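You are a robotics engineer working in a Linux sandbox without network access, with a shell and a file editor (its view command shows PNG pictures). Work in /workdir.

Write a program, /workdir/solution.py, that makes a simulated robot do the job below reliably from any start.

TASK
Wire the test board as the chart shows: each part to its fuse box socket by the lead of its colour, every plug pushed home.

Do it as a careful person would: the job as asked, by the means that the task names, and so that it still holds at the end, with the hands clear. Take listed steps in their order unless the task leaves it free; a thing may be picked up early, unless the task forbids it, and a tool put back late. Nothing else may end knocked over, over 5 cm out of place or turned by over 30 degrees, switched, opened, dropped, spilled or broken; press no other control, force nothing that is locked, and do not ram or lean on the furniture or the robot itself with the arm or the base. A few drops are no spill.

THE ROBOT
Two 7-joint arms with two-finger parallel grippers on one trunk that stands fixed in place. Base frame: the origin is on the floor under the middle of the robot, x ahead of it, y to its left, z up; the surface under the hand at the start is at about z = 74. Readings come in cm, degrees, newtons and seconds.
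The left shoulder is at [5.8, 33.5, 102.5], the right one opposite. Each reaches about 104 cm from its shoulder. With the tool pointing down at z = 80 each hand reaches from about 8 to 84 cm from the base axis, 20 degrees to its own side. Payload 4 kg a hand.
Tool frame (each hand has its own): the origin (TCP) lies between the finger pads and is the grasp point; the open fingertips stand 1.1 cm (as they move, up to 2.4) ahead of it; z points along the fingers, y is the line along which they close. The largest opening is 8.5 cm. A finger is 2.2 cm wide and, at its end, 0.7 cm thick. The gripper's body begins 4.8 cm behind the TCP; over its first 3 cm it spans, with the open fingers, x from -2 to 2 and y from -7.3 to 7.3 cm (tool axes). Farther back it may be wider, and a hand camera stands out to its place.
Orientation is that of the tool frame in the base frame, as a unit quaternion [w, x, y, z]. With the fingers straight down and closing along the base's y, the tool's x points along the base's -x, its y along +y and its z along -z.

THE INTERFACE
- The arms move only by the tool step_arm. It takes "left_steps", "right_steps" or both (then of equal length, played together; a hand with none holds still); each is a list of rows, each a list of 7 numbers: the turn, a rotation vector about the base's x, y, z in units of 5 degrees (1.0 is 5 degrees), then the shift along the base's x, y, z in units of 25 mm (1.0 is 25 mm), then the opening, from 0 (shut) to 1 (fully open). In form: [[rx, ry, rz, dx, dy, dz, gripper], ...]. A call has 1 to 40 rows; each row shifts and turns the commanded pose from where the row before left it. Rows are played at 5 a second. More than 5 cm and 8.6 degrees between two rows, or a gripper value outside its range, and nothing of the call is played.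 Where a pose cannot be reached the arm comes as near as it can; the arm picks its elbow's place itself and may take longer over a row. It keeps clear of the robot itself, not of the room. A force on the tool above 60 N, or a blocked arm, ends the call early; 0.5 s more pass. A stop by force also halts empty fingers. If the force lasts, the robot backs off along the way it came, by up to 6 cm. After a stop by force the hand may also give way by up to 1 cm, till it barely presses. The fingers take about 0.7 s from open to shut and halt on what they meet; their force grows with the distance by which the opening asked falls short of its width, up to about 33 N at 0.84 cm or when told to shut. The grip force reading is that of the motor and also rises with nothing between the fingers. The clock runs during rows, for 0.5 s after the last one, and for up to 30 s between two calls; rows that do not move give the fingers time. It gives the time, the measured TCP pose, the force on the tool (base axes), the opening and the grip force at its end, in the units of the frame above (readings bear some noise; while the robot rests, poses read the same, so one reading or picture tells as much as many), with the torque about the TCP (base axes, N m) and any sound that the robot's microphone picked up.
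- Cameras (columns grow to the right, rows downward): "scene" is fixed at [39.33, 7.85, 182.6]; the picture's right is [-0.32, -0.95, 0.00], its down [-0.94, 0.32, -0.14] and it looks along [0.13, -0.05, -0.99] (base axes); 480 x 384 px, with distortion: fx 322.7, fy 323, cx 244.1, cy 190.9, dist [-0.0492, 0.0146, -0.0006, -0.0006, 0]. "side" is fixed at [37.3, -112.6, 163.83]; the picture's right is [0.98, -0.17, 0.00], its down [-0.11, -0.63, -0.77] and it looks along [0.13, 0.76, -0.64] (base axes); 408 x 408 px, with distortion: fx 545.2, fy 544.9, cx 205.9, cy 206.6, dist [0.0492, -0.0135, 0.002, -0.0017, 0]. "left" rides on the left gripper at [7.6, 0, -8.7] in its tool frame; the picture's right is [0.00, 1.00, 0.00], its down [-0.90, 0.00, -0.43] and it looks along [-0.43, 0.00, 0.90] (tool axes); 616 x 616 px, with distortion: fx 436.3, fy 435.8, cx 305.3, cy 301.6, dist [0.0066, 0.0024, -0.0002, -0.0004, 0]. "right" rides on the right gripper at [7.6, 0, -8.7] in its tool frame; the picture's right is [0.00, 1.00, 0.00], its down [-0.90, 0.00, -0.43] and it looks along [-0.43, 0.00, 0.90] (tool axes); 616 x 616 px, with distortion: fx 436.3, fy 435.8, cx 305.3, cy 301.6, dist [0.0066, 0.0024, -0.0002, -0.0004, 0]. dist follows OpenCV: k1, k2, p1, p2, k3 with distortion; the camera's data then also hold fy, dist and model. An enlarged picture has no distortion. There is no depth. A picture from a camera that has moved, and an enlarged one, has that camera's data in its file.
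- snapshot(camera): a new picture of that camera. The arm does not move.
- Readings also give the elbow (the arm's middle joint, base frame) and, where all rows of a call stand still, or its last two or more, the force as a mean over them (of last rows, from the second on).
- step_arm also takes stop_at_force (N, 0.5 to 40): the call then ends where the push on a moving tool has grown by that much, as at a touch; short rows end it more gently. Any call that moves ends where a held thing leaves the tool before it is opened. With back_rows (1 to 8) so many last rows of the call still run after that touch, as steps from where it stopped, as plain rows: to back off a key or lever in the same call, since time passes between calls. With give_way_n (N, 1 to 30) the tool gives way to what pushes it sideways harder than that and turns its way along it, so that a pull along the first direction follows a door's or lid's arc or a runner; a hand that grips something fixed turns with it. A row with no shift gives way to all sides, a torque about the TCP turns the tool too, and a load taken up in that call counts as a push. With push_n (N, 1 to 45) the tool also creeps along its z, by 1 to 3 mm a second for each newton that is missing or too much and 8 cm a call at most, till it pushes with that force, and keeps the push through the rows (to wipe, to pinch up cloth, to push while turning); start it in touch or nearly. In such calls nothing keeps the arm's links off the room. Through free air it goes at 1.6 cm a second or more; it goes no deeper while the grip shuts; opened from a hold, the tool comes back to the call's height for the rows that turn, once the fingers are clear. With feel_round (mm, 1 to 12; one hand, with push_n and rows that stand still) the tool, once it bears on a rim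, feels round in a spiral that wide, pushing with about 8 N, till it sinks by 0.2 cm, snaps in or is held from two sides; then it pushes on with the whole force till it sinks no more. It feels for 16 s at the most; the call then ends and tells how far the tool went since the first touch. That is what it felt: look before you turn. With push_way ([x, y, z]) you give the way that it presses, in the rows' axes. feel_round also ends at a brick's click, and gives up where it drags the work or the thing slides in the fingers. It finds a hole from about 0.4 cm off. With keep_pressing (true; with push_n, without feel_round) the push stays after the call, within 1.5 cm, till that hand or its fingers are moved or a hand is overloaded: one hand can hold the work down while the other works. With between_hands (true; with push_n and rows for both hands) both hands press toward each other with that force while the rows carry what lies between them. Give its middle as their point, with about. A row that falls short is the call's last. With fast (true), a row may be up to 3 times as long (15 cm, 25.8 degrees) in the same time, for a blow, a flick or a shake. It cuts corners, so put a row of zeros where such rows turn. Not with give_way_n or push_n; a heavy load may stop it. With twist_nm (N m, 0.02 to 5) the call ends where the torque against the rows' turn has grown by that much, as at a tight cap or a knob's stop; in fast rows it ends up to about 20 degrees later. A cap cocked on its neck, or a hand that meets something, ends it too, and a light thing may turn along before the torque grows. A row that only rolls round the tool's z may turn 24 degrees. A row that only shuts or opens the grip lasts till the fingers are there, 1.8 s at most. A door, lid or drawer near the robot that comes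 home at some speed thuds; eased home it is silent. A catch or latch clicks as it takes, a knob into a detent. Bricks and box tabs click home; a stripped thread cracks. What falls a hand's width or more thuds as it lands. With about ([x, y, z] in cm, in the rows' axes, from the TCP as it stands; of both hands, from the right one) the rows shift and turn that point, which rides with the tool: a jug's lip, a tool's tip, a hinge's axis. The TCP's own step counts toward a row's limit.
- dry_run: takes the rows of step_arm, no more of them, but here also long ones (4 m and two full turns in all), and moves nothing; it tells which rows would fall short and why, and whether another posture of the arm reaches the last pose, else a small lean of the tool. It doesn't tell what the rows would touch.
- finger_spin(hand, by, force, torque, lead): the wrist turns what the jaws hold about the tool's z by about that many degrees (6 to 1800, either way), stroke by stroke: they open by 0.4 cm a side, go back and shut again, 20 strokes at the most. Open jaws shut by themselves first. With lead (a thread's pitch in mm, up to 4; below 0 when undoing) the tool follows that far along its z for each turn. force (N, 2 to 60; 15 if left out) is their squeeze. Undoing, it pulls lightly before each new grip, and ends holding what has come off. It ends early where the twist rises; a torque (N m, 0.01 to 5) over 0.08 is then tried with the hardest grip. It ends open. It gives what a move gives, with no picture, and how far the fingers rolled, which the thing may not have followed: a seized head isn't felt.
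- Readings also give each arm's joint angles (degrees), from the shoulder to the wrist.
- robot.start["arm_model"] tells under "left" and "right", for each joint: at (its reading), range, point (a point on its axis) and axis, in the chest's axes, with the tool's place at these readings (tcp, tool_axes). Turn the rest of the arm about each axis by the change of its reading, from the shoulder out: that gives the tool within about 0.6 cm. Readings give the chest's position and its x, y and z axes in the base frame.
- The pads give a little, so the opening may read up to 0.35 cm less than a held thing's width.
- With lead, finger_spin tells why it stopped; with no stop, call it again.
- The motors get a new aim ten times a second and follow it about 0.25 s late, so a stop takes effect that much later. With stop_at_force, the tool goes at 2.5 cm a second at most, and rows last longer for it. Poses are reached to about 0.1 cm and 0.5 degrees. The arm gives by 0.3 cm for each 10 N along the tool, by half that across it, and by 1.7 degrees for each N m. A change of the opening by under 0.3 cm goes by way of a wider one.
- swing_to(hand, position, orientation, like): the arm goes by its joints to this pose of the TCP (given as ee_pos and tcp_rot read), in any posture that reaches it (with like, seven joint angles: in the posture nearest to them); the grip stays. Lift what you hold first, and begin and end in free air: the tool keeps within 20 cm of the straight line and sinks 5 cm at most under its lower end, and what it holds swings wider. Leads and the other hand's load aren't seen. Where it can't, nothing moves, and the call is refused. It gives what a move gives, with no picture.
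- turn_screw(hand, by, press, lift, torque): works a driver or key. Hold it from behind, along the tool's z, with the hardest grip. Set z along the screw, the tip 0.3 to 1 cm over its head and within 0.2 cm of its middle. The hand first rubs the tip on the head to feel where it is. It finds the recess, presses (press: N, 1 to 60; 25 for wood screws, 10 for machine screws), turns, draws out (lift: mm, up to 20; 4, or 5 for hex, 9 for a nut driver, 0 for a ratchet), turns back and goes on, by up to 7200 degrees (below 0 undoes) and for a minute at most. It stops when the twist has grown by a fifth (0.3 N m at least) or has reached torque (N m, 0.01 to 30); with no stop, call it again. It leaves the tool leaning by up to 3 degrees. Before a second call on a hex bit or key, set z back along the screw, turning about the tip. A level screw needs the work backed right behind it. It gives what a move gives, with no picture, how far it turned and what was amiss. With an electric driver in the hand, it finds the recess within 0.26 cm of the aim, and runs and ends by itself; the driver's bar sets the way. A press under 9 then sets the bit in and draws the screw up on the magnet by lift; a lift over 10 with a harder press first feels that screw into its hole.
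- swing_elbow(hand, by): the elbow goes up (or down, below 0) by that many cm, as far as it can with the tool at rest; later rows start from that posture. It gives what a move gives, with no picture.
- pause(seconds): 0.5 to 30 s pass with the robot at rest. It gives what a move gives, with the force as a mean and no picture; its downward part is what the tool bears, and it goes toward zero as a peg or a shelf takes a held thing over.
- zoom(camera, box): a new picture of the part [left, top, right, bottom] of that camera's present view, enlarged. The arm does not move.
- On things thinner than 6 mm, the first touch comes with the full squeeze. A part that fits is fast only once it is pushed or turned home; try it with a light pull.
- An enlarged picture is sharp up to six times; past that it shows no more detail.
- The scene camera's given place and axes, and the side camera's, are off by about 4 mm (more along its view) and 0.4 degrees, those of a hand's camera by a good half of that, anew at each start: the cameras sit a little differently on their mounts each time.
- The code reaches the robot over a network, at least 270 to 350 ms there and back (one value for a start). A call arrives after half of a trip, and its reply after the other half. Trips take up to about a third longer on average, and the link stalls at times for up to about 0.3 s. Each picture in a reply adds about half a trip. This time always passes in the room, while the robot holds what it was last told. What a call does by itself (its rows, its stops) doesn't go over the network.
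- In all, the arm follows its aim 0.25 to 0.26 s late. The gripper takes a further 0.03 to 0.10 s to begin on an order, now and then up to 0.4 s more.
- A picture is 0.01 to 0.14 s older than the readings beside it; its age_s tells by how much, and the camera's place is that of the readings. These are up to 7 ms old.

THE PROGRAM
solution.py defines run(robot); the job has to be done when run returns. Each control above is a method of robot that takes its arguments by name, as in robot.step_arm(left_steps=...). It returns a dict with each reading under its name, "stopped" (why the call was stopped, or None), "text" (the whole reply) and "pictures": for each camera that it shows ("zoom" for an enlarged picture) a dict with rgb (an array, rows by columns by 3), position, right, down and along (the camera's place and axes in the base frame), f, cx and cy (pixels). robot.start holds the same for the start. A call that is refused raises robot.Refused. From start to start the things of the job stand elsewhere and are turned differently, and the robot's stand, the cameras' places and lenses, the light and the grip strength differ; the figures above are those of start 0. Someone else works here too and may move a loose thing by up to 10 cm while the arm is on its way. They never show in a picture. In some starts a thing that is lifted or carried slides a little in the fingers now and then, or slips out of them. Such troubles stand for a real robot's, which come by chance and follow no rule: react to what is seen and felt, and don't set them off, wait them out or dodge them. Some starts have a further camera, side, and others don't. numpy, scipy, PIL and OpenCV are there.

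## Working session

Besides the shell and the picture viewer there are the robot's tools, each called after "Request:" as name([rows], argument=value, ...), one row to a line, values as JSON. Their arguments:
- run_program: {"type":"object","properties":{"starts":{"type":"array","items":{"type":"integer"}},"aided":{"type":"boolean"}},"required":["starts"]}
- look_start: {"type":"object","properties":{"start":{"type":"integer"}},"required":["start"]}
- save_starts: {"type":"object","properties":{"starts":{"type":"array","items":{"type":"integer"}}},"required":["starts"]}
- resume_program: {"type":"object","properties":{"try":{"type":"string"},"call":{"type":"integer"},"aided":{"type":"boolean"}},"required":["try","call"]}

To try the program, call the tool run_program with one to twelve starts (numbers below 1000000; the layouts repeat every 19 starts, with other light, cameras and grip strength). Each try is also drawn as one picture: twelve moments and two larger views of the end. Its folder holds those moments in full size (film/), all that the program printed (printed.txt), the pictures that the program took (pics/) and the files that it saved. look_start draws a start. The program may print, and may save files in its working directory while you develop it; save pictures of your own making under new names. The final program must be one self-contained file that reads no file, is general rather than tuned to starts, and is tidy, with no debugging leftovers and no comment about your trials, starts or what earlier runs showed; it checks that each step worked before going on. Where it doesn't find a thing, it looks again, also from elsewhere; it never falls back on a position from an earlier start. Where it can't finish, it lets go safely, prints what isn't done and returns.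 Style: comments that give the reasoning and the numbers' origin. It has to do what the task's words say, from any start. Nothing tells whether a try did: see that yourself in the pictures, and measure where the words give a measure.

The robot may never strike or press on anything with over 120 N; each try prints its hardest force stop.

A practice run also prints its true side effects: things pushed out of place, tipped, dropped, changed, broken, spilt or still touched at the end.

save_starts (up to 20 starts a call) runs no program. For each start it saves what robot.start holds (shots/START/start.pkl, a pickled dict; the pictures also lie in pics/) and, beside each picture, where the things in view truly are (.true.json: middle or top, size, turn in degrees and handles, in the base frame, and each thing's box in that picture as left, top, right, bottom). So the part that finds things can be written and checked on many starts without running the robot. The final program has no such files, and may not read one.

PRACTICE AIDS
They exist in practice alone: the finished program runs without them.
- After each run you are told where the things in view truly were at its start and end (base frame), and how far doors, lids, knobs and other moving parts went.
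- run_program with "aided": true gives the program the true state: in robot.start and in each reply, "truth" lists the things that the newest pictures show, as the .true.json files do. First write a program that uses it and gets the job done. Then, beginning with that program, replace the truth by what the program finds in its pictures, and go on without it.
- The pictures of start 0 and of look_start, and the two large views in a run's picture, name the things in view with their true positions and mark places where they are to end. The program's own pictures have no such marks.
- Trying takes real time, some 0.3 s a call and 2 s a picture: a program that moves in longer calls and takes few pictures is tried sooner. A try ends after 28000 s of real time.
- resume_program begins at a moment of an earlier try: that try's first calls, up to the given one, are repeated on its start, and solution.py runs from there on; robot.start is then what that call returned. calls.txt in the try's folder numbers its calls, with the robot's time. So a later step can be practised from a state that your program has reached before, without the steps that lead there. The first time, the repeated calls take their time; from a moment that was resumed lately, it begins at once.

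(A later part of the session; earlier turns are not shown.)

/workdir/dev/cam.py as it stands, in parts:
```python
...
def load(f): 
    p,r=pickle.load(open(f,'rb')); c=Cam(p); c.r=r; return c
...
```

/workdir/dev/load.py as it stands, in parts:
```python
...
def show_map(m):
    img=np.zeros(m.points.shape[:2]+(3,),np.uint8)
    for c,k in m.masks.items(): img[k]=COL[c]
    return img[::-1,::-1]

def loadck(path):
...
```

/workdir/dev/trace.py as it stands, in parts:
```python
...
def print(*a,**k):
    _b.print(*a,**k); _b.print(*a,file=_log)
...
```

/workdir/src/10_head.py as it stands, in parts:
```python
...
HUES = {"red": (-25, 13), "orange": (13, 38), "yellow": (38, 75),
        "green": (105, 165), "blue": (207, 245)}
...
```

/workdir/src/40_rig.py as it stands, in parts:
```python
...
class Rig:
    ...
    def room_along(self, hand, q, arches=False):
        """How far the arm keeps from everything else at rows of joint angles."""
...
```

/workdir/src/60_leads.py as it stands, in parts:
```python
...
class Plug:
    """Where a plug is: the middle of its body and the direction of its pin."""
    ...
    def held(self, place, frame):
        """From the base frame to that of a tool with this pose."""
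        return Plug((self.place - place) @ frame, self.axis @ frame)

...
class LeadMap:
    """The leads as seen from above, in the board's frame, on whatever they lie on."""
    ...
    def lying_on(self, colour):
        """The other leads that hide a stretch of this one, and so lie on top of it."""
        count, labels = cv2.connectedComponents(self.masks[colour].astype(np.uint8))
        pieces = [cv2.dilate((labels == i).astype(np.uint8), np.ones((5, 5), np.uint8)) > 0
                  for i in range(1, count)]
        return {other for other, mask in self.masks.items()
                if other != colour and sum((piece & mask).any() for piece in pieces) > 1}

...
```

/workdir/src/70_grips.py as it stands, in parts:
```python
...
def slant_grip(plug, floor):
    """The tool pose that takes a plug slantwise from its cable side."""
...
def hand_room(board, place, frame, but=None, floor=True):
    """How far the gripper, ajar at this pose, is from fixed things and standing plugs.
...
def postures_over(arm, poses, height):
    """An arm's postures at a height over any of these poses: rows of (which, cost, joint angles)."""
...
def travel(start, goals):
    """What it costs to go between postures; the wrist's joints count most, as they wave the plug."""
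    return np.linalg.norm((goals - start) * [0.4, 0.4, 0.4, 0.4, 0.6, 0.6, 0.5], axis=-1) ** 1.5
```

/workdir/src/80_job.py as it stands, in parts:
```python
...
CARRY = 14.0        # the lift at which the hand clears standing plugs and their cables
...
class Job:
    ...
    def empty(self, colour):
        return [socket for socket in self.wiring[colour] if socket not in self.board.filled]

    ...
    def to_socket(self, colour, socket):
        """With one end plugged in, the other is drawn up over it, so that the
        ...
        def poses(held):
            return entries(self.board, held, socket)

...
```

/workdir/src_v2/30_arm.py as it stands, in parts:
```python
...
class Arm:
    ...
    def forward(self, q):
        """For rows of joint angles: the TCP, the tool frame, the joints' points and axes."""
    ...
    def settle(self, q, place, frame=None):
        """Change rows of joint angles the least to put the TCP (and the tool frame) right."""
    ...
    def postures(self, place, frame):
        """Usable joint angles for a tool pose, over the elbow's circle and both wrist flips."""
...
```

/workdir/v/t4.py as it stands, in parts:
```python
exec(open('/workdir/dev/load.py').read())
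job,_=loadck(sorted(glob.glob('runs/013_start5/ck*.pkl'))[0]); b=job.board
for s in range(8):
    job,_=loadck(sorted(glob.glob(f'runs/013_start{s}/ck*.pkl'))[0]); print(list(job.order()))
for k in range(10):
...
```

View /workdir/v/a.png

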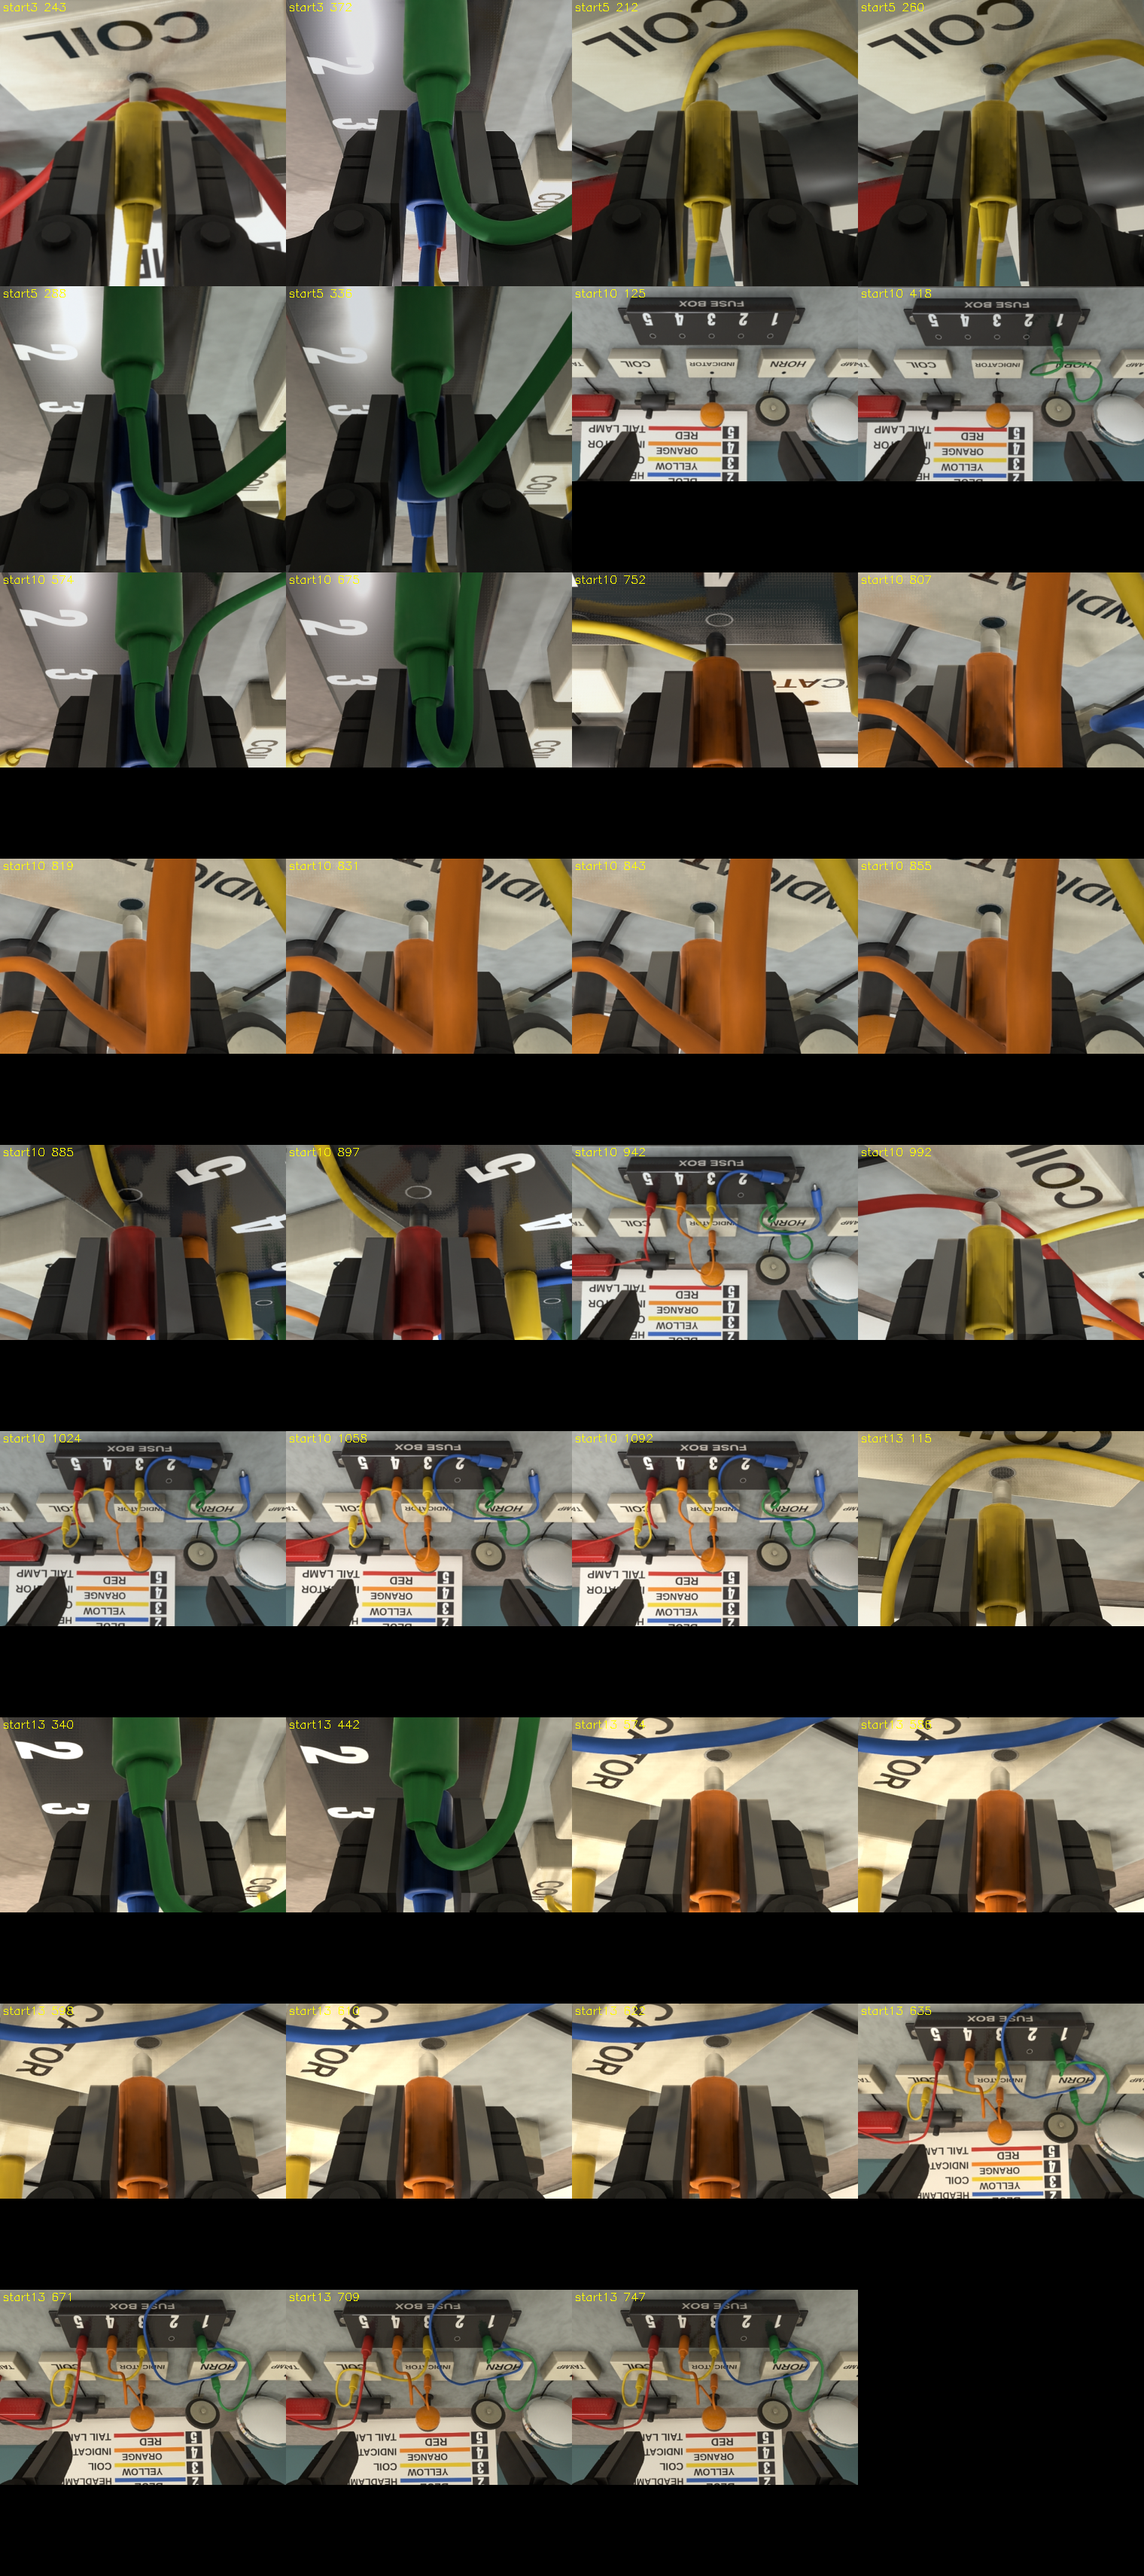

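```bash
cd /workdir && cat > dev/brief.sh <<'EOF'
#!/bin/bash
# brief.sh run [maxlines]: the key notes of a trace
grep -v "^ *#" /workdir/runs/$1/trace.txt | grep -v -E "^ *(in hand|spots|cable 0.0[0-3]|socket|reach:|refused)" | sed -E 's/TRUE-mine.*//; s/== checkpoint/ck/; s/ lead:/:/; s/stopped in row.*force on the tool changed.*/FORCE/; s/over floor/h/; s/agreement/a/; s/reach (left|right) ([0-9.]+).*/\1 \2/; s/^ +//; s/ +/ /g; s/the hand has no room at the plug/NOROOM/; s/no arm has room to take the plug/NOARM/' | cut -c1-90 | awk '/^ck/{printf "\n"} {printf "%s | ", $0}' | head -${2:-40}; echo
EOF
chmod +x dev/brief.sh; for s in 9 10 11; do echo "=== $s"; dev/brief.sh 016_start$s 22; done
```

```text
=== 9
board at [51.92 0.02 74. ], turned 0.2 degrees; sockets fit to 0.12 px | wiring in the order yellow, green, blue, red, orange | 
ck 37 yellow | left 1.22 | plug [43.05 10.24 74.65] [-0.13 -0.99 0. ] h 0.65 a 1.05  | tip [ 0.01 -0.08 -0.06] | 
ck 64 yellow | right 1.74 | yellow: NOROOM | left 2.65 | plug [51. 23.47 75.05] [-0.45 0.89 -0. ] h 0.65 a 0.99  | 
ck 95 yellow | right 1.65 | plug [43.62 25.66 74.65] [-0.47 0.88 0. ] h 0.65 a 1.09  | tip [-0.01 -0. -0.05] | 
ck 126 green | right 2.43 | plug [ 43.27 -11.37 74.65] [-0.13 0.99 -0. ] h 0.65 a 1.03  | cable 0.92 SHOW 147 | cable 1.03 SHOW 159 | cable 0.87 SHOW 171 | cable 1.04 SHOW 183 | cable 0.82 SHOW 195 | tip [0. 0.03 0.03] | 
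ck 204 green | green: NOROOM | green: NOARM | left 2.72 | SHOW 239 | 
ck 254 green | left 10.86 | left 10.92 | left 11.11 | left 11.29 | left 11.7 | green: NOARM | right 7.26 | plug [35.95 -8.36 74.65] [ 0.75 0.67 -0. ] h 0.65 a 0.85  | 
ck 278 green | left 9.06 | left 9.07 | left 9.12 | left 9.12 | left 9.22 | green: NOARM | right 9.27 | plug [ 42.28 -26.09 74.67] [0.99 0.16 0.02] h 0.67 a 0.94  | 
ck 303 green | green: NOROOM | right 9.48 | green: the plug is no longer where it was seen | 
ck 322 green | right 9.48 | plug [ 41.95 -38.65 75.22] [ 0.81 -0.26 0.53] h 1.22 a 0.51  | green: the plug moved between two looks | 
ck 343 green | 
ck 353 blue | left 3.05 | plug [38.12 5.53 74.65] [ 0.05 -1. 0. ] h 0.65 a 1.07  | REFUSED swing_to it found no way there; nothing moved | tip [-0.05 0.03 -0.11] | 
ck 381 blue | right 4.21 | plug [43.7 24.53 74.65] [-0.73 0.68 -0. ] h 0.65 a 1.09  | tip [0.14 0.07 0.06] | 
ck 417 red | right 3.91 | plug [40.89 -1. 74.65] [0.18 0.98 0. ] h 0.65 a 1.07  | REFUSED swing_to it found no way there; nothing moved | tip [-0.07 -0.08 0.03] | 
ck 446 red | right 4.9 | plug [ 40.46 -25.06 74.65] [-0.8 -0.59 0. ] h 0.65 a 1.02  | tip [-0.01 -0.11 0.05] | 
ck 486 orange | left 6.08 | plug [32.77 -3.68 74.65] [-0.05 -1. 0. ] h 0.65 a 1.02  | tip [-0.08 -0.05 -0.07] | 
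ck 516 orange | orange: NOROOM | left 0.92 | plug [40.66 17.67 74.65] [-0.89 0.46 -0. ] h 0.65 a 0.95  | 
ck 541 orange | right 5.04 | plug [33.76 16.09 74.65] [-0.83 0.55 -0. ] h 0.65 a 1.07  | tip [-0.07 -0.03 -0.02] | 
ck 573 end | SHOW 577 | 
ck 603 green | green: NOROOM | right 9.47 | green: the plug is no longer where it was seen | 
ck 612 green | right 9.46 | green: the plug is no longer where it was seen | 
ck 629 green | 

=== 10
board at [56.9 -9.99 74.07], turned -0.0 degrees; sockets fit to 0.14 px | wiring in the order green, yellow, blue, orange, red | 
ck 33 green | green: NOROOM | green: NOARM | green: NOROOM | right 0.35 | plug [ 50.96 -42.23 74.72] [ 0.01 -1. 0. ] h 0.65 a 0.89  | 
ck 58 green | green: NOROOM | green: NOARM | right 0.62 | plug [ 45.12 -44.7 74.72] [-0.2 -0.98 -0. ] h 0.65 a 1.00  | tip [-0.02 0.03 0.03] | 
ck 100 green | green: NOROOM | green: NOARM | right 0.76 | SHOW 125 | 
ck 139 green | left 10.14 | plug [47.92 -8.93 74.72] [0.69 0.72 0. ] h 0.65 a 1.01  | tip [-0. 0.01 0.01] | 
ck 171 green | green: NOROOM | right 2.46 | plug [ 49.22 -22.99 74.73] [-0.79 -0.61 0.01] h 0.66 a 0.92  | 
ck 196 green | green: NOARM | right 4.16 | plug [ 41.13 -23.42 74.72] [-1. 0.09 0. ] h 0.65 a 0.92  | 
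ck 218 green | right 1.58 | plug [ 41.86 -18.31 74.73] [-0.65 0.76 -0.01] h 0.67 a 1.00  | tip [0.06 0.03 0.06] | 
ck 248 yellow | left 2.89 | plug [49.41 -0.23 74.72] [ 0.01 -1. 0. ] h 0.65 a 1.05  | tip [ 0. 0.13 -0.12] | 
ck 281 yellow | yellow: NOROOM | left 2.49 | plug [51.26 11.99 74.91] [-0.72 0.68 -0.16] h 0.84 a 0.98  | 
ck 309 yellow | yellow: NOARM | left 4.61 | plug [48.88 15.1 74.72] [-0.58 0.82 -0. ] h 0.65 a 0.95  | 
ck 332 yellow | yellow: NOARM | left 2.49 | plug [48.03 10.28 74.72] [-0.79 0.61 0. ] h 0.66 a 0.95  | 
ck 355 yellow | left 4.3 | plug [49.04 15.2 74.72] [-0.56 0.83 -0. ] h 0.65 a 0.95  | 
ck 375 yellow | left 2.18 | plug [48.11 10.29 74.72] [-0.78 0.63 -0. ] h 0.65 a 0.95  | 
ck 395 yellow | right 1.12 | SHOW 418 | 
ck 433 yellow | right 1.09 | plug [ 37.5 -14.83 74.72] [-0.79 0.61 0. ] h 0.65 a 1.06  | yellow: a cable lies too close to the plug | right 1.42 | plug [ 37.53 -14.74 74.72] [-0.79 0.61 0. ] h 0.65 a 1.00  | 
ck 469 yellow | right 4.4 | plug [ 48.44 -37.44 74.72] [ 0.73 -0.68 0. ] h 0.65 a 1.07  | tip [-0.1 -0.1 -0.09] | 
ck 503 yellow | yellow: NOROOM | right 2.86 | plug [ 49.47 -28.65 74.72] [-0.8 -0.59 -0. ] h 0.65 a 0.96  | 
ck 525 blue | left 3.8 | left 3.82 | left 3.84 | left 4.19 | left 4.29 | blue: NOARM | left 0.56 | plug [41.35 -1.28 74.72] [-0.08 -1. -0. ] h 0.65 a 0.94  | 
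ck 549 blue | left 5.53 | plug [45.51 0.63 74.72] [ 0.41 -0.91 0. ] h 0.65 a 1.07  | cable 1.73 SHOW 574 | blue: a move was stopped: FORCE | blue: there is no clear way for the plug | 
ck 583 blue | blue: NOROOM | blue: NOARM | blue: NOARM | left 11.94 | plug [50.41 14.63 74.74] [-0.86 0.51 -0.02] h 0.67 a 0.95  | 
ck 613 blue | blue: NOROOM | left 3.67 | plug [ 47.24 -11.09 74.72] [-0.44 -0.9 0. ] h 0.65 a 1.00  | 

=== 11
board at [46.91 9.98 74.02], turned -0.0 degrees; sockets fit to 0.10 px | wiring in the order green, blue, yellow, red, orange | 
ck 35 green | right 3.1 | plug [38.57 6.49 74.67] [ 0.07 1. -0. ] h 0.65 a 1.02  | REFUSED swing_to it found no way there; nothing moved | REFUSED swing_to it found no way there; nothing moved | REFUSED swing_to it found no way there; nothing moved | REFUSED swing_to it found no way there; nothing moved | REFUSED swing_to it found no way there; nothing moved | REFUSED swing_to it found no way there; nothing moved | tip [-0.04 -0.04 -0.07] | 
ck 66 green | green: NOROOM | right 3.44 | plug [41.93 -5.25 75.09] [-0.66 -0.65 -0.37] h 1.07 a 0.80  | 
ck 88 green | green: NOROOM | right 4.41 | plug [35.89 -6.53 74.67] [-0.47 -0.88 -0. ] h 0.65 a 0.90  | 
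ck 111 green | green: NOROOM | right 3.53 | right 3.54 | plug [35.76 -1.71 74.9 ] [-0.62 -0.76 -0.2 ] h 0.88 a 0.92  | 
ck 139 green | right 4.41 | plug [35.82 -6.59 74.67] [-0.46 -0.89 -0. ] h 0.65 a 0.90  | 
ck 160 green | right 3.48 | right 3.48 | plug [35.89 -1.62 74.92] [-0.62 -0.76 -0.21] h 0.90 a 0.92  | 
ck 187 green | left 3.2 | green: there is no clear way for the plug | SHOW 212 | 
ck 227 green | green: NOROOM | right 2.96 | plug [40.05 -5.1 74.67] [-0.18 -0.98 0. ] h 0.65 a 0.88  | 
ck 251 green | left 3.7 | plug [33.89 -7.61 74.69] [ 0.05 -1. -0.01] h 0.67 a 0.98  | tip [-0.06 -0.1 -0.11] | 
ck 283 green | green: NOROOM | left 4.06 | plug [36.55 5.42 74.67] [-0.95 -0.3 -0. ] h 0.65 a 0.91  | 
ck 305 blue | left 5.42 | left 5.63 | left 5.89 | blue: NOARM | left 5.91 | plug [32.69 15.33 74.67] [-0.01 -1. -0. ] h 0.65 a 0.94  | 
ck 325 blue | blue: NOARM | blue: NOARM | right 9.92 | right 9.94 | right 10.03 | right 10.05 | right 10.24 | blue: NOARM | left 8.27 | plug [41.72 46.55 74.67] [0.79 0.61 0. ] h 0.65 a 0.93  | 
ck 352 blue | blue: NOARM | left 14.46 | plug [34.68 21.16 74.67] [ 0.56 -0.83 -0. ] h 0.65 a 0.94  | 
ck 377 blue | blue: NOARM | blue: NOARM | right 9.95 | plug [36.26 56.67 74.72] [ 0.29 0.96 -0.04] h 0.70 a 1.09  | tip [-0.01 -0.1 -0.08] | 
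ck 416 blue | left 1.81 | left 1.84 | left 2.11 | left 2.21 | left 2.64 | right 7.1 | plug [36.12 35.62 75.06] [-0.08 1. 0.04] h 1.04 a 1.06  | REFUSED swing_to it found no way there; nothing moved | tip [-0.14 -0.05 -0.1 ] | 
ck 454 yellow | left 6.11 | yellow: NOROOM | yellow: NOARM | left 6.83 | plug [36.41 50.67 74.67] [ 0.18 0.98 -0. ] h 0.65 a 1.08  | tip [-0.14 -0.09 -0.07] | 
ck 493 yellow | right 3.8 | SHOW 522 | 
ck 538 yellow | yellow: NOROOM | left 2.42 | plug [37.95 21.55 74.67] [-0.89 -0.45 0. ] h 0.65 a 0.91  | 
ck 562 yellow | right 6.05 | right 6.07 | right 6.18 | right 6.22 | yellow: NOARM | left 7.66 | plug [33.74 35.82 74.67] [0.55 0.83 0. ] h 0.65 a 0.91  | yellow: the fingers shut to 0.19 cm, not on a plug alone | 
ck 583 yellow | left 6.6 | plug [33.52 35.21 74.81] [ 0.45 0.89 -0.11] h 0.79 a 0.90  | 
ck 603 yellow | left 3.22 | right 3.23 | plug [38.85 35.33 74.84] [ 0.35 0.93 -0.15] h 0.82 a 1.00  | tip [ 0.02 -0.15 -0.02] | 
```

```bash
cd /workdir && cat > v/t5.py <<'EOF'
exec(open('/workdir/dev/load.py').read())
ims=[]
for s in range(16):
    run=f'016_start{s}' if glob.glob(f'runs/016_start{s}') else f'013_start{s}'
    job,what=loadck(sorted(glob.glob(f'runs/{run}/ck*.pkl'),key=lambda p:int(p.split('ck')[-1][:-4]))[0])
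    m=LeadMap(job.strips.values(),job.board); im=show_map(m)[80:].copy()
    im=np.ascontiguousarray(cv2.resize(im[:,80:-80],None,fx=.55,fy=.55,interpolation=cv2.INTER_AREA)); im[0]=128; im[:,0]=128
    cv2.putText(im,f'{s} {job.board.origin[:2].round()}',(3,14),0,.5,(255,255,255)); ims.append(im)
    print(s,job.board.origin[:2].round(),{c:m.lying_on(c) for c in HUES if m.lying_on(c)})
cv2.imwrite('v/a.png',np.vstack([np.hstack(ims[i:i+3]+[ims[0]*0]*(3-len(ims[i:i+3]))) for i in range(0,16,3)])[...,::-1])
EOF
python3 v/t5.py
```

```text
0 [62. -5.] {'red': {'green'}}
1 [57.  0.] {}
2 [ 52. -10.] {'orange': {'blue'}, 'yellow': {'blue'}}
3 [57.  5.] {'blue': {'yellow'}}
4 [62.  0.] {'green': {'red'}, 'blue': {'yellow'}}
5 [52. -0.] {}
6 [52.  0.] {'blue': {'orange'}}
7 [57.  0.] {'green': {'red'}}
8 [52. -5.] {'green': {'red'}}
9 [52.  0.] {}
10 [ 57. -10.] {}
11 [47. 10.] {'yellow': {'blue'}}
12 [62. -5.] {}
13 [52. 10.] {}
14 [57. -0.] {'green': {'red'}}
15 [52.  0.] {'orange': {'yellow'}, 'green': {'red'}}
```

View /workdir/v/a.png

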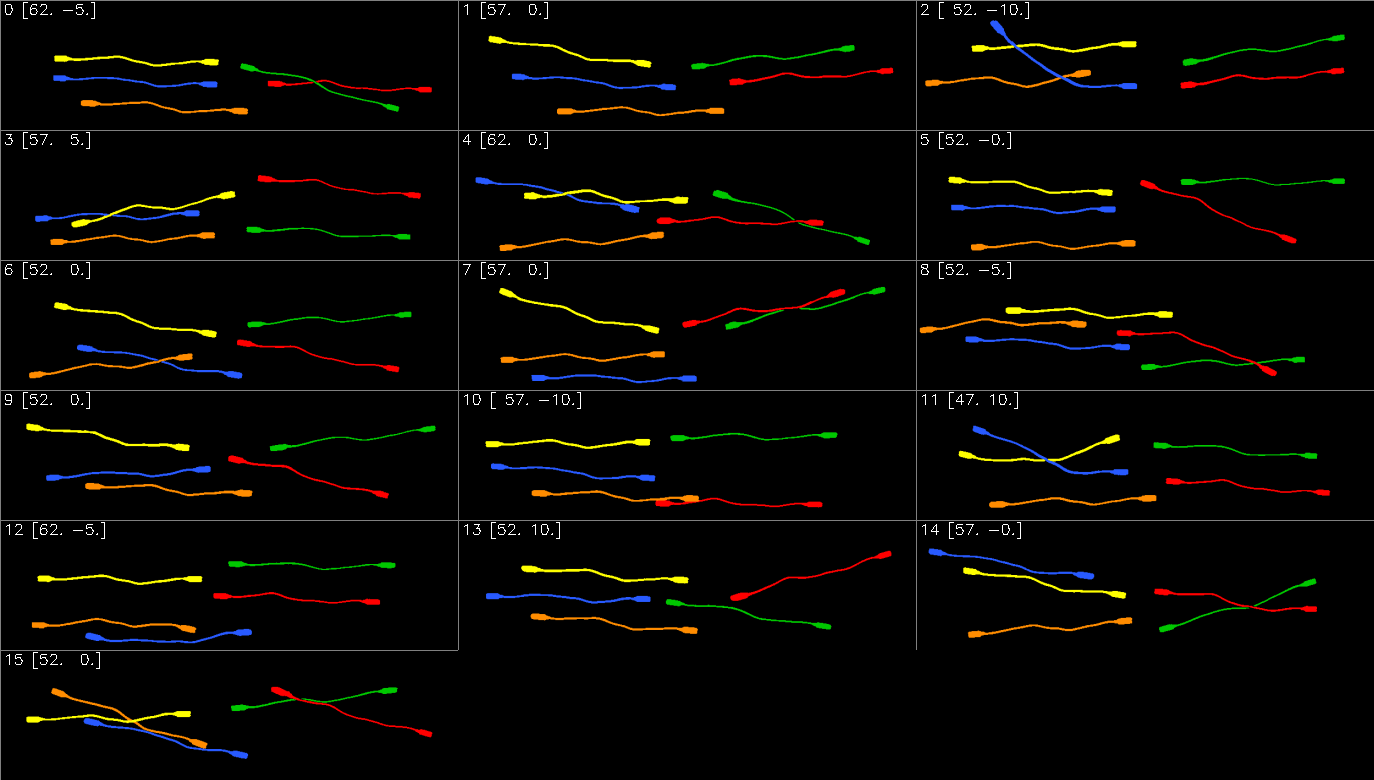

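```bash
cd /workdir && cat > v/t6.py <<'EOF'
exec(open('/workdir/dev/load.py').read())
def why(rig,hand,goal,through,start):
    arm=rig.arms[hand]; share=np.linspace(0,1,33); even=start+share[:,None]*(goal-start); ends=arm.forward(even[[0,-1]])[0]
    knots=np.vstack([ends[0],*through,ends[1]]); gone=np.r_[0,np.cumsum(np.linalg.norm(np.diff(knots,axis=0),axis=1)+.01)]
    track=np.stack([np.interp(share*gone[-1],gone,v) for v in knots.T],1)
    at=rig.room_along(hand,even[[0,-1]]); wanted=np.minimum(3.0,np.minimum(at[0]-.5+25*share,at[1]-.5+25*(1-share)))
    q=arm.settle(even,track); tcp=arm.forward(q)[0]; r=rig.room_along(hand,q)-wanted
    return 'off %.1f within %d jump %.2f room %.1f@%d ends %s'%(np.linalg.norm(tcp-track,axis=1).max(),((q>arm.limits[:,0]+.03)&(q<arm.limits[:,1]-.03))[1:].all(),np.abs(np.diff(q,axis=0)).max(),r.min(),r.argmin(),at)
def case(run,ck,colour,p,a):
    job,_=loadck(f'runs/{run}/ck{ck:03d}.pkl'); rig=job.rig; plug=Plug(p,a); socket=job.empty(colour)[0]; e=job.to_socket(colour,socket)
    place,frame=slant_grip(plug,0.0); poses=e.poses(plug.held(place,frame))
    print(run,ck,colour,'board',job.board.origin,'socket',socket,'filled',list(job.board.filled),'room %.1f'%hand_room(job.board,place,frame),'entries',[int(round(np.degrees(np.arctan2(f[1,2],f[0,2])))) for _,f,_ in poses])
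    for hand,arm in rig.arms.items():
        s=postures_over(arm,[(place,frame,0)],CARRY); g=postures_over(arm,poses,e.height)
        print('  ',hand,'starts',len(s),s[:,1].min(initial=99).round(1),'at grip',len(arm.postures(place,frame)[0]),'goals',len(g),g[:,1].min(initial=99).round(1))
        if len(s) and len(g):
            c=s[:,1]+(g[:,1]+travel(s[:,None,2:],g[:,2:])).min(1); i=c.argmin(); j=(g[:,1]+travel(s[i,2:],g[:,2:])).argmin()
            print('     ',c[i].round(1),np.degrees(s[i,2:]).round(),np.degrees(g[j,2:]).round(),why(rig,hand,g[j,2:],e.through,s[i,2:]))
job,_=loadck('runs/016_start10/ck309.pkl'); print(np.degrees(job.rig.arms['left'].limits).T, job.rig.arms['left'].lengths)
case('016_start10',309,'yellow',[48.88,15.1,74.72],[-.58,.82,0])
case('016_start10',196,'green',[41.13,-23.42,74.72],[-1,.09,0])
case('016_start10',525,'blue',[41.35,-1.28,74.72],[-.08,-1,0])
case('016_start11',305,'blue',[32.69,15.33,74.67],[0,-1,0])
case('016_start11',305,'orange',[26.5,8,74.67],[0,-1,0])
case('016_start11',111,'green',[35.89,-6.53,74.67],[-.47,-.88,0])
case('016_start3',110,'red',[44.74,-24.3,74.7],[-.81,-.59,0])
case('016_start3',351,'blue',[42.33,13.09,74.7],[0,-1,0])
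EOF
python3 v/t6.py; grep -h "reach:" runs/016_*/trace.txt | sort | uniq -c
```

```text
[[-175. -126. -175.    2. -175. -117. -175.]
 [ 175.  126.  175.  145.  175.  117.  175.]] [42.08 31.43 30.95]
016_start10 309 yellow board [56.9  -9.99 74.07] socket 8 filled [0, 6, 2] room 1.6 entries [-30, -15, 0, 15, 30, 45, 60]
   left starts 0 99.0 at grip 0 goals 114 1.5
   right starts 33 0.3 at grip 38 goals 312 0.0
      1.2 [  7.  68. -44.  58. -16.  69. 102.] [-10.  31. -46.  97.  65.  50.  98.] off 0.0 within 1 jump 0.04 room -0.1@2 ends [-12.86  11.17]
016_start10 196 green board [56.9  -9.99 74.07] socket 6 filled [0] room 1.6 entries [-60, -45, -30, -15, 0, 15, 30, 45, 60]
   left starts 0 99.0 at grip 0 goals 362 0.0
   right starts 3 3.4 at grip 21 goals 326 0.7
      5.3 [ -5.  62. -27.  63.   3. 112. 154.] [  4.  49. -66.  82.  78.  62. 112.] off 0.0 within 1 jump 0.04 room 4.6@0 ends [ 7.59 11.6 ]
016_start10 525 blue board [56.9  -9.99 74.07] socket 1 filled [0, 6, 2] room 1.6 entries [-90, 0, 90]
   left starts 31 0.0 at grip 29 goals 83 2.0
      3.5 [  1.  37. -13. 118. 105. -49. -33.] [ 15.  44. -11.  81. 145. -47.  91.] off 0.0 within 1 jump 0.07 room 1.1@24 ends [11.89  7.12]
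   right starts 0 99.0 at grip 9 goals 111 1.6
016_start11 305 blue board [46.91  9.98 74.02] socket 1 filled [0] room 1.6 entries [-90, 0, 15, 30, 45, 60, 75, 90]
   left starts 25 2.8 at grip 34 goals 263 0.4
      5.3 [-41.  34. -29. 136. 124. -46. -24.] [ 13.  47. -60. 106.  70.  85.  33.] off 0.0 within 1 jump 0.07 room -1.5@13 ends [4.39 7.28]
   right starts 0 99.0 at grip 0 goals 275 0.0
016_start11 305 orange board [46.91  9.98 74.02] socket 3 filled [0] room 1.6 entries [-90, -75, -60, -45, -30, -15, 0, 15, 30, 45, 60, 75, 90]
   left starts 0 99.0 at grip 0 goals 473 0.2
   right starts 0 99.0 at grip 0 goals 422 0.0
016_start11 111 green board [46.91  9.98 74.02] socket 6 filled [0] room -0.0 entries [-60, -45, -30, -15, 0, 15, 30, 45, 60]
   left starts 34 0.0 at grip 37 goals 359 0.0
      1.4 [  5.  44. -23. 104. 129. -54. -47.] [ -9.  20.   0. 104. 137. -51.  96.] off 0.0 within 1 jump 0.08 room -5.4@6 ends [-11.63   9.94]
   right starts 0 99.0 at grip 14 goals 215 1.0
016_start3 110 red board [56.89  4.98 74.05] socket 9 filled [4] room 1.6 entries [-60, -45, -30, -15, 0, 15, 30, 45, 60]
   left starts 0 99.0 at grip 0 goals 194 0.7
   right starts 0 99.0 at grip 16 goals 399 0.0
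016_start3 351 blue board [56.89  4.98 74.05] socket 1 filled [4, 9, 2, 8, 0, 6] room 1.6 entries [-90, 0, 90]
   left starts 26 0.1 at grip 28 goals 116 2.0
      3.6 [-11.  35.   0. 121. 115. -63. -27.] [ -2.  40. -12.  89. 145. -52. 106.] off 0.0 within 1 jump 0.07 room 1.1@24 ends [11.18  7.12]
   right starts 0 99.0 at grip 0 goals 85 2.6
     89     reach: no clear way for the left hand
     46     reach: no clear way for the right hand
    148     reach: there is no clear way for the plug
```

```bash
cd /workdir && ls shots/11/pics shots/11 runs/016_start11 | head -30; python3 - <<'EOF'
import cv2,glob,numpy as np
a=cv2.imread(glob.glob('/workdir/shots/11/pics/*scene.png')[0]); f=cv2.imread('/workdir/runs/016_start11/film.png'); print(f.shape)
cv2.imwrite('/workdir/v/a.png',cv2.resize(f,None,fx=.8,fy=.8,interpolation=cv2.INTER_AREA))
EOF
```

```text
runs/016_start11:
calls.txt
ck035.pkl
ck066.pkl
ck088.pkl
ck1028.pkl
ck1061.pkl
ck1073.pkl
ck1098.pkl
ck1107.pkl
ck111.pkl
ck1132.pkl
ck1141.pkl
ck139.pkl
ck160.pkl
ck187.pkl
ck227.pkl
ck251.pkl
ck283.pkl
ck305.pkl
ck325.pkl
ck352.pkl
ck377.pkl
ck416.pkl
ck454.pkl
ck493.pkl
ck538.pkl
ck562.pkl
ck583.pkl
ck603.pkl
(1000, 1280, 3)
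```

View /workdir/v/a.png

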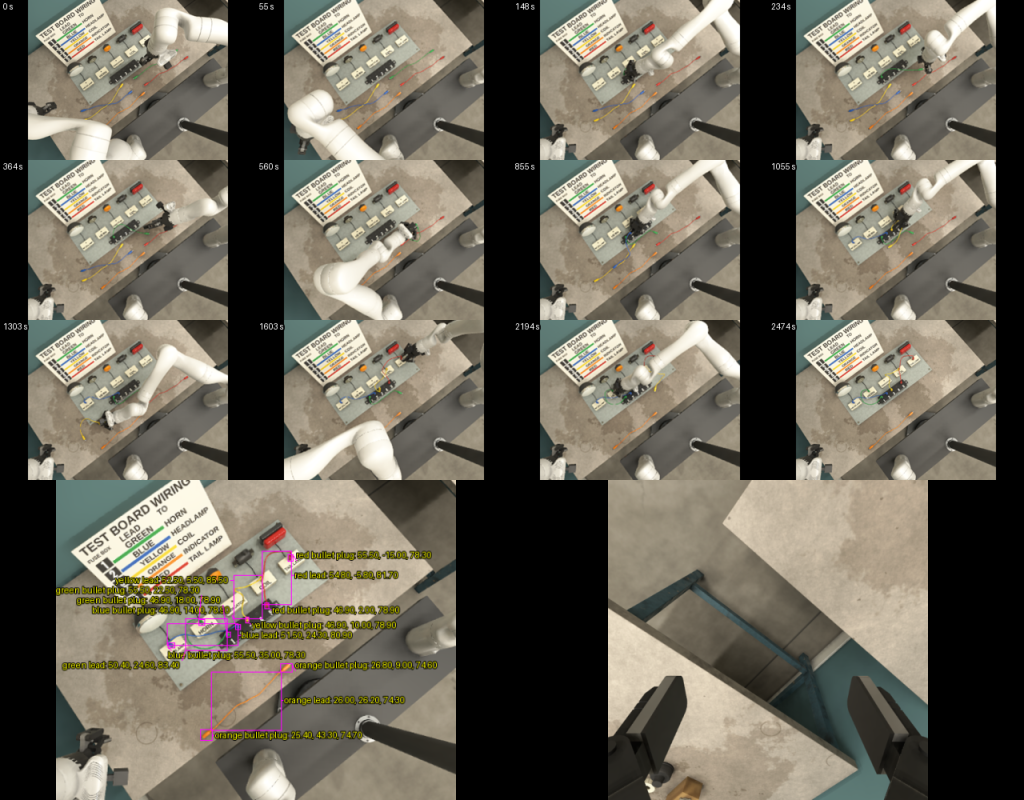

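```bash
cd /workdir && python3 - <<'EOF'
import glob,re,numpy as np
for f in sorted(glob.glob('runs/01[36]_*/trace.txt')):
    L=open(f).read().split('\n'); n=0; big=[]
    for i,l in enumerate(L):
        m=re.search(r'in hand (\S+) (\S+) TRUE-mine \[(.*?)\] tilt (\S+) mine (\S+)',l)
        if m:
            n+=1; d=np.array(m.group(3).split(),float)
            if np.abs(d).max()>.27 or abs(float(m.group(4))-float(m.group(5)))>5: big.append(l.strip()[8:])
        if 'left the tool' in l and '#' in l or 'left the fingers' in l or 'thud' in l: big.append(l.strip()[:150])
    print(f[5:-10],n,*big,sep='\n      ' if big else ' ')
EOF
grep -n -B12 -A6 "held thing left" runs/016_start2/trace.txt | cut -c1-170 | head -40
```

```text
013_start0 20
013_start1 28
013_start2 20
013_start3 28
013_start4 22
013_start5 32
013_start6 20
013_start7
      24
      0.20 0.79 TRUE-mine [ 0.13 -0.03  0.2 ] tilt 81 mine 71
      0.20 0.84 TRUE-mine [ 0.18 -0.02  0.15] tilt 10 mine 0
016_start1 20
016_start10 24
016_start11
      24
      0.00 0.80 TRUE-mine [-0.07 -0.01  0.1 ] tilt 94 mine 87
      0.05 0.80 TRUE-mine [ 0.06 -0.04  0.15] tilt 90 mine 82
      0.05 0.80 TRUE-mine [ 0.07 -0.    0.18] tilt 9 mine 0
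016_start12
      24
      #875 t=1723.8 swing  L [88.44, 7.44, 112.73] J [13, 45, -21, 60, 73, 27, 120] w 8.51 F [-0.5, -0.3, 0.2] dJ 1  thud, thud
016_start13 20
016_start14 20
016_start15
      30
      0.00 0.81 TRUE-mine [-0.08 -0.02 -0.14] tilt 93 mine 86
      #540 t=1054.8 step_  L [52.12, 8.58, 94.04] J [1, 32, -11, 96, 143, -53, 103] w 2.66 F [0.2, 0.3, 0.1]  thud
      #655 t=1276.6 swing  L [40.3, -16.38, 94.29] J [0, 52, -68, 118, -40, -23, 74] w 1.31 F [0.2, -0.4, -0.1] dJ 1  thud
      #699 t=1351.2 step_  L [34.88, -6.36, 77.61] J [18, 67, -70, 96, 69, 69, 130] w 0.27 F [-0.28, 1.07, 8.57]  thud
      #715 t=1381.8 step_  L [34.7, -6.26, 76.93] J [18, 68, -70, 96, 69, 69, 131] w 1.25 F [-0.36, 0.0, 0.14] stopped in row 2 (left hand): the held thing 
016_start2
      24
      #310 t=603.6 step_  R [59.47, -23.89, 80.31] J [-45, 65, -62, 105, -130, -23, 28] w 1.28 F [-0.89, -0.05, 1.23] stopped in row 2 (right hand): the hel
016_start3 20
016_start5 24
016_start8 28
016_start9 18
362-       #301 t=588.8 swing  R [56.36, -18.01, 99.6] J [-32, 42, -75, 92, -139, -60, 31] w 1.27 F [-0.3, 0.5, 0.4] dJ 1   
363-       #302 t=590.6 swing  R [59.58, -23.99, 99.13] J [-50, 51, -80, 94, -146, -48, 31] w 1.27 F [-0.8, 0.2, -0.1] dJ 2   
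364-       #303 t=593.2 step_  R [59.36, -24.05, 82.36] J [-44, 61, -63, 104, -133, -26, 28] w 1.27 F [0.6, 0.6, 0.4]   
365-       #304 t=593.2 zoom right    
366-    in hand -0.05 0.83 TRUE-mine [-0.04 -0.03  0.07] tilt 4 mine 0
367-       #305 t=594.9 step_  R [59.45, -23.98, 81.14] J [-44, 62, -61, 105, -132, -25, 27] w 1.27 F [0.3, -0.2, 0.3]   
368-       #306 t=594.9 zoom right    
369-    cable 0.00 
370-       #307 t=599.4 step_  R [59.55, -24.03, 80.0] J [-44, 64, -61, 105, -130, -22, 28] w 1.27 F [-0.32, -0.94, 6.8] stopped in row 3 (right hand): it sank and bears 
371-    tip [-0.04 -0.04 -0.14]
372-       #308 t=600.8 step_  R [59.55, -24.03, 80.0] J [-44, 64, -61, 105, -130, -22, 28] w 2.7 F [0.14, 0.11, 0.3]   
373-       #309 t=601.9 step_  R [59.61, -23.95, 80.21] J [-44, 64, -61, 105, -130, -22, 28] w 2.7 F [1.4, 0.7, -0.4]   
374:       #310 t=603.6 step_  R [59.47, -23.89, 80.31] J [-45, 65, -62, 105, -130, -23, 28] w 1.28 F [-0.89, -0.05, 1.23] stopped in row 2 (right hand): the held thing l
375:yellow lead: a move was stopped: stopped in row 2 (right hand): the held thing left the tool; the commanded pose is now the measured one
376-       #311 t=605.1 step_  R [59.53, -23.91, 80.3] J [-45, 64, -61, 105, -130, -22, 28] w 2.58 F [-0.42, -0.34, 0.41]   
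377-       #312 t=606.3 step_  R [59.67, -23.99, 83.29] J [-46, 62, -65, 105, -132, -26, 28] w 2.58 F [0.1, 0.2, 0.5]   
378-       #313 t=608.0 step_  R [59.45, -23.92, 94.23] J [-50, 56, -78, 99, -140, -41, 29] w 2.58 F [0.1, 0.2, -0.3]   
379-       #314 t=609.6 step_  R [59.49, -23.95, 94.16] J [-50, 56, -78, 99, -140, -41, 29] w 8.51 F [-0.12, -0.04, -0.23]   
380-    == checkpoint 314 red
381-    reach right 1.55 [-33.  37. -13. 122. 132. -63. -26.]
```

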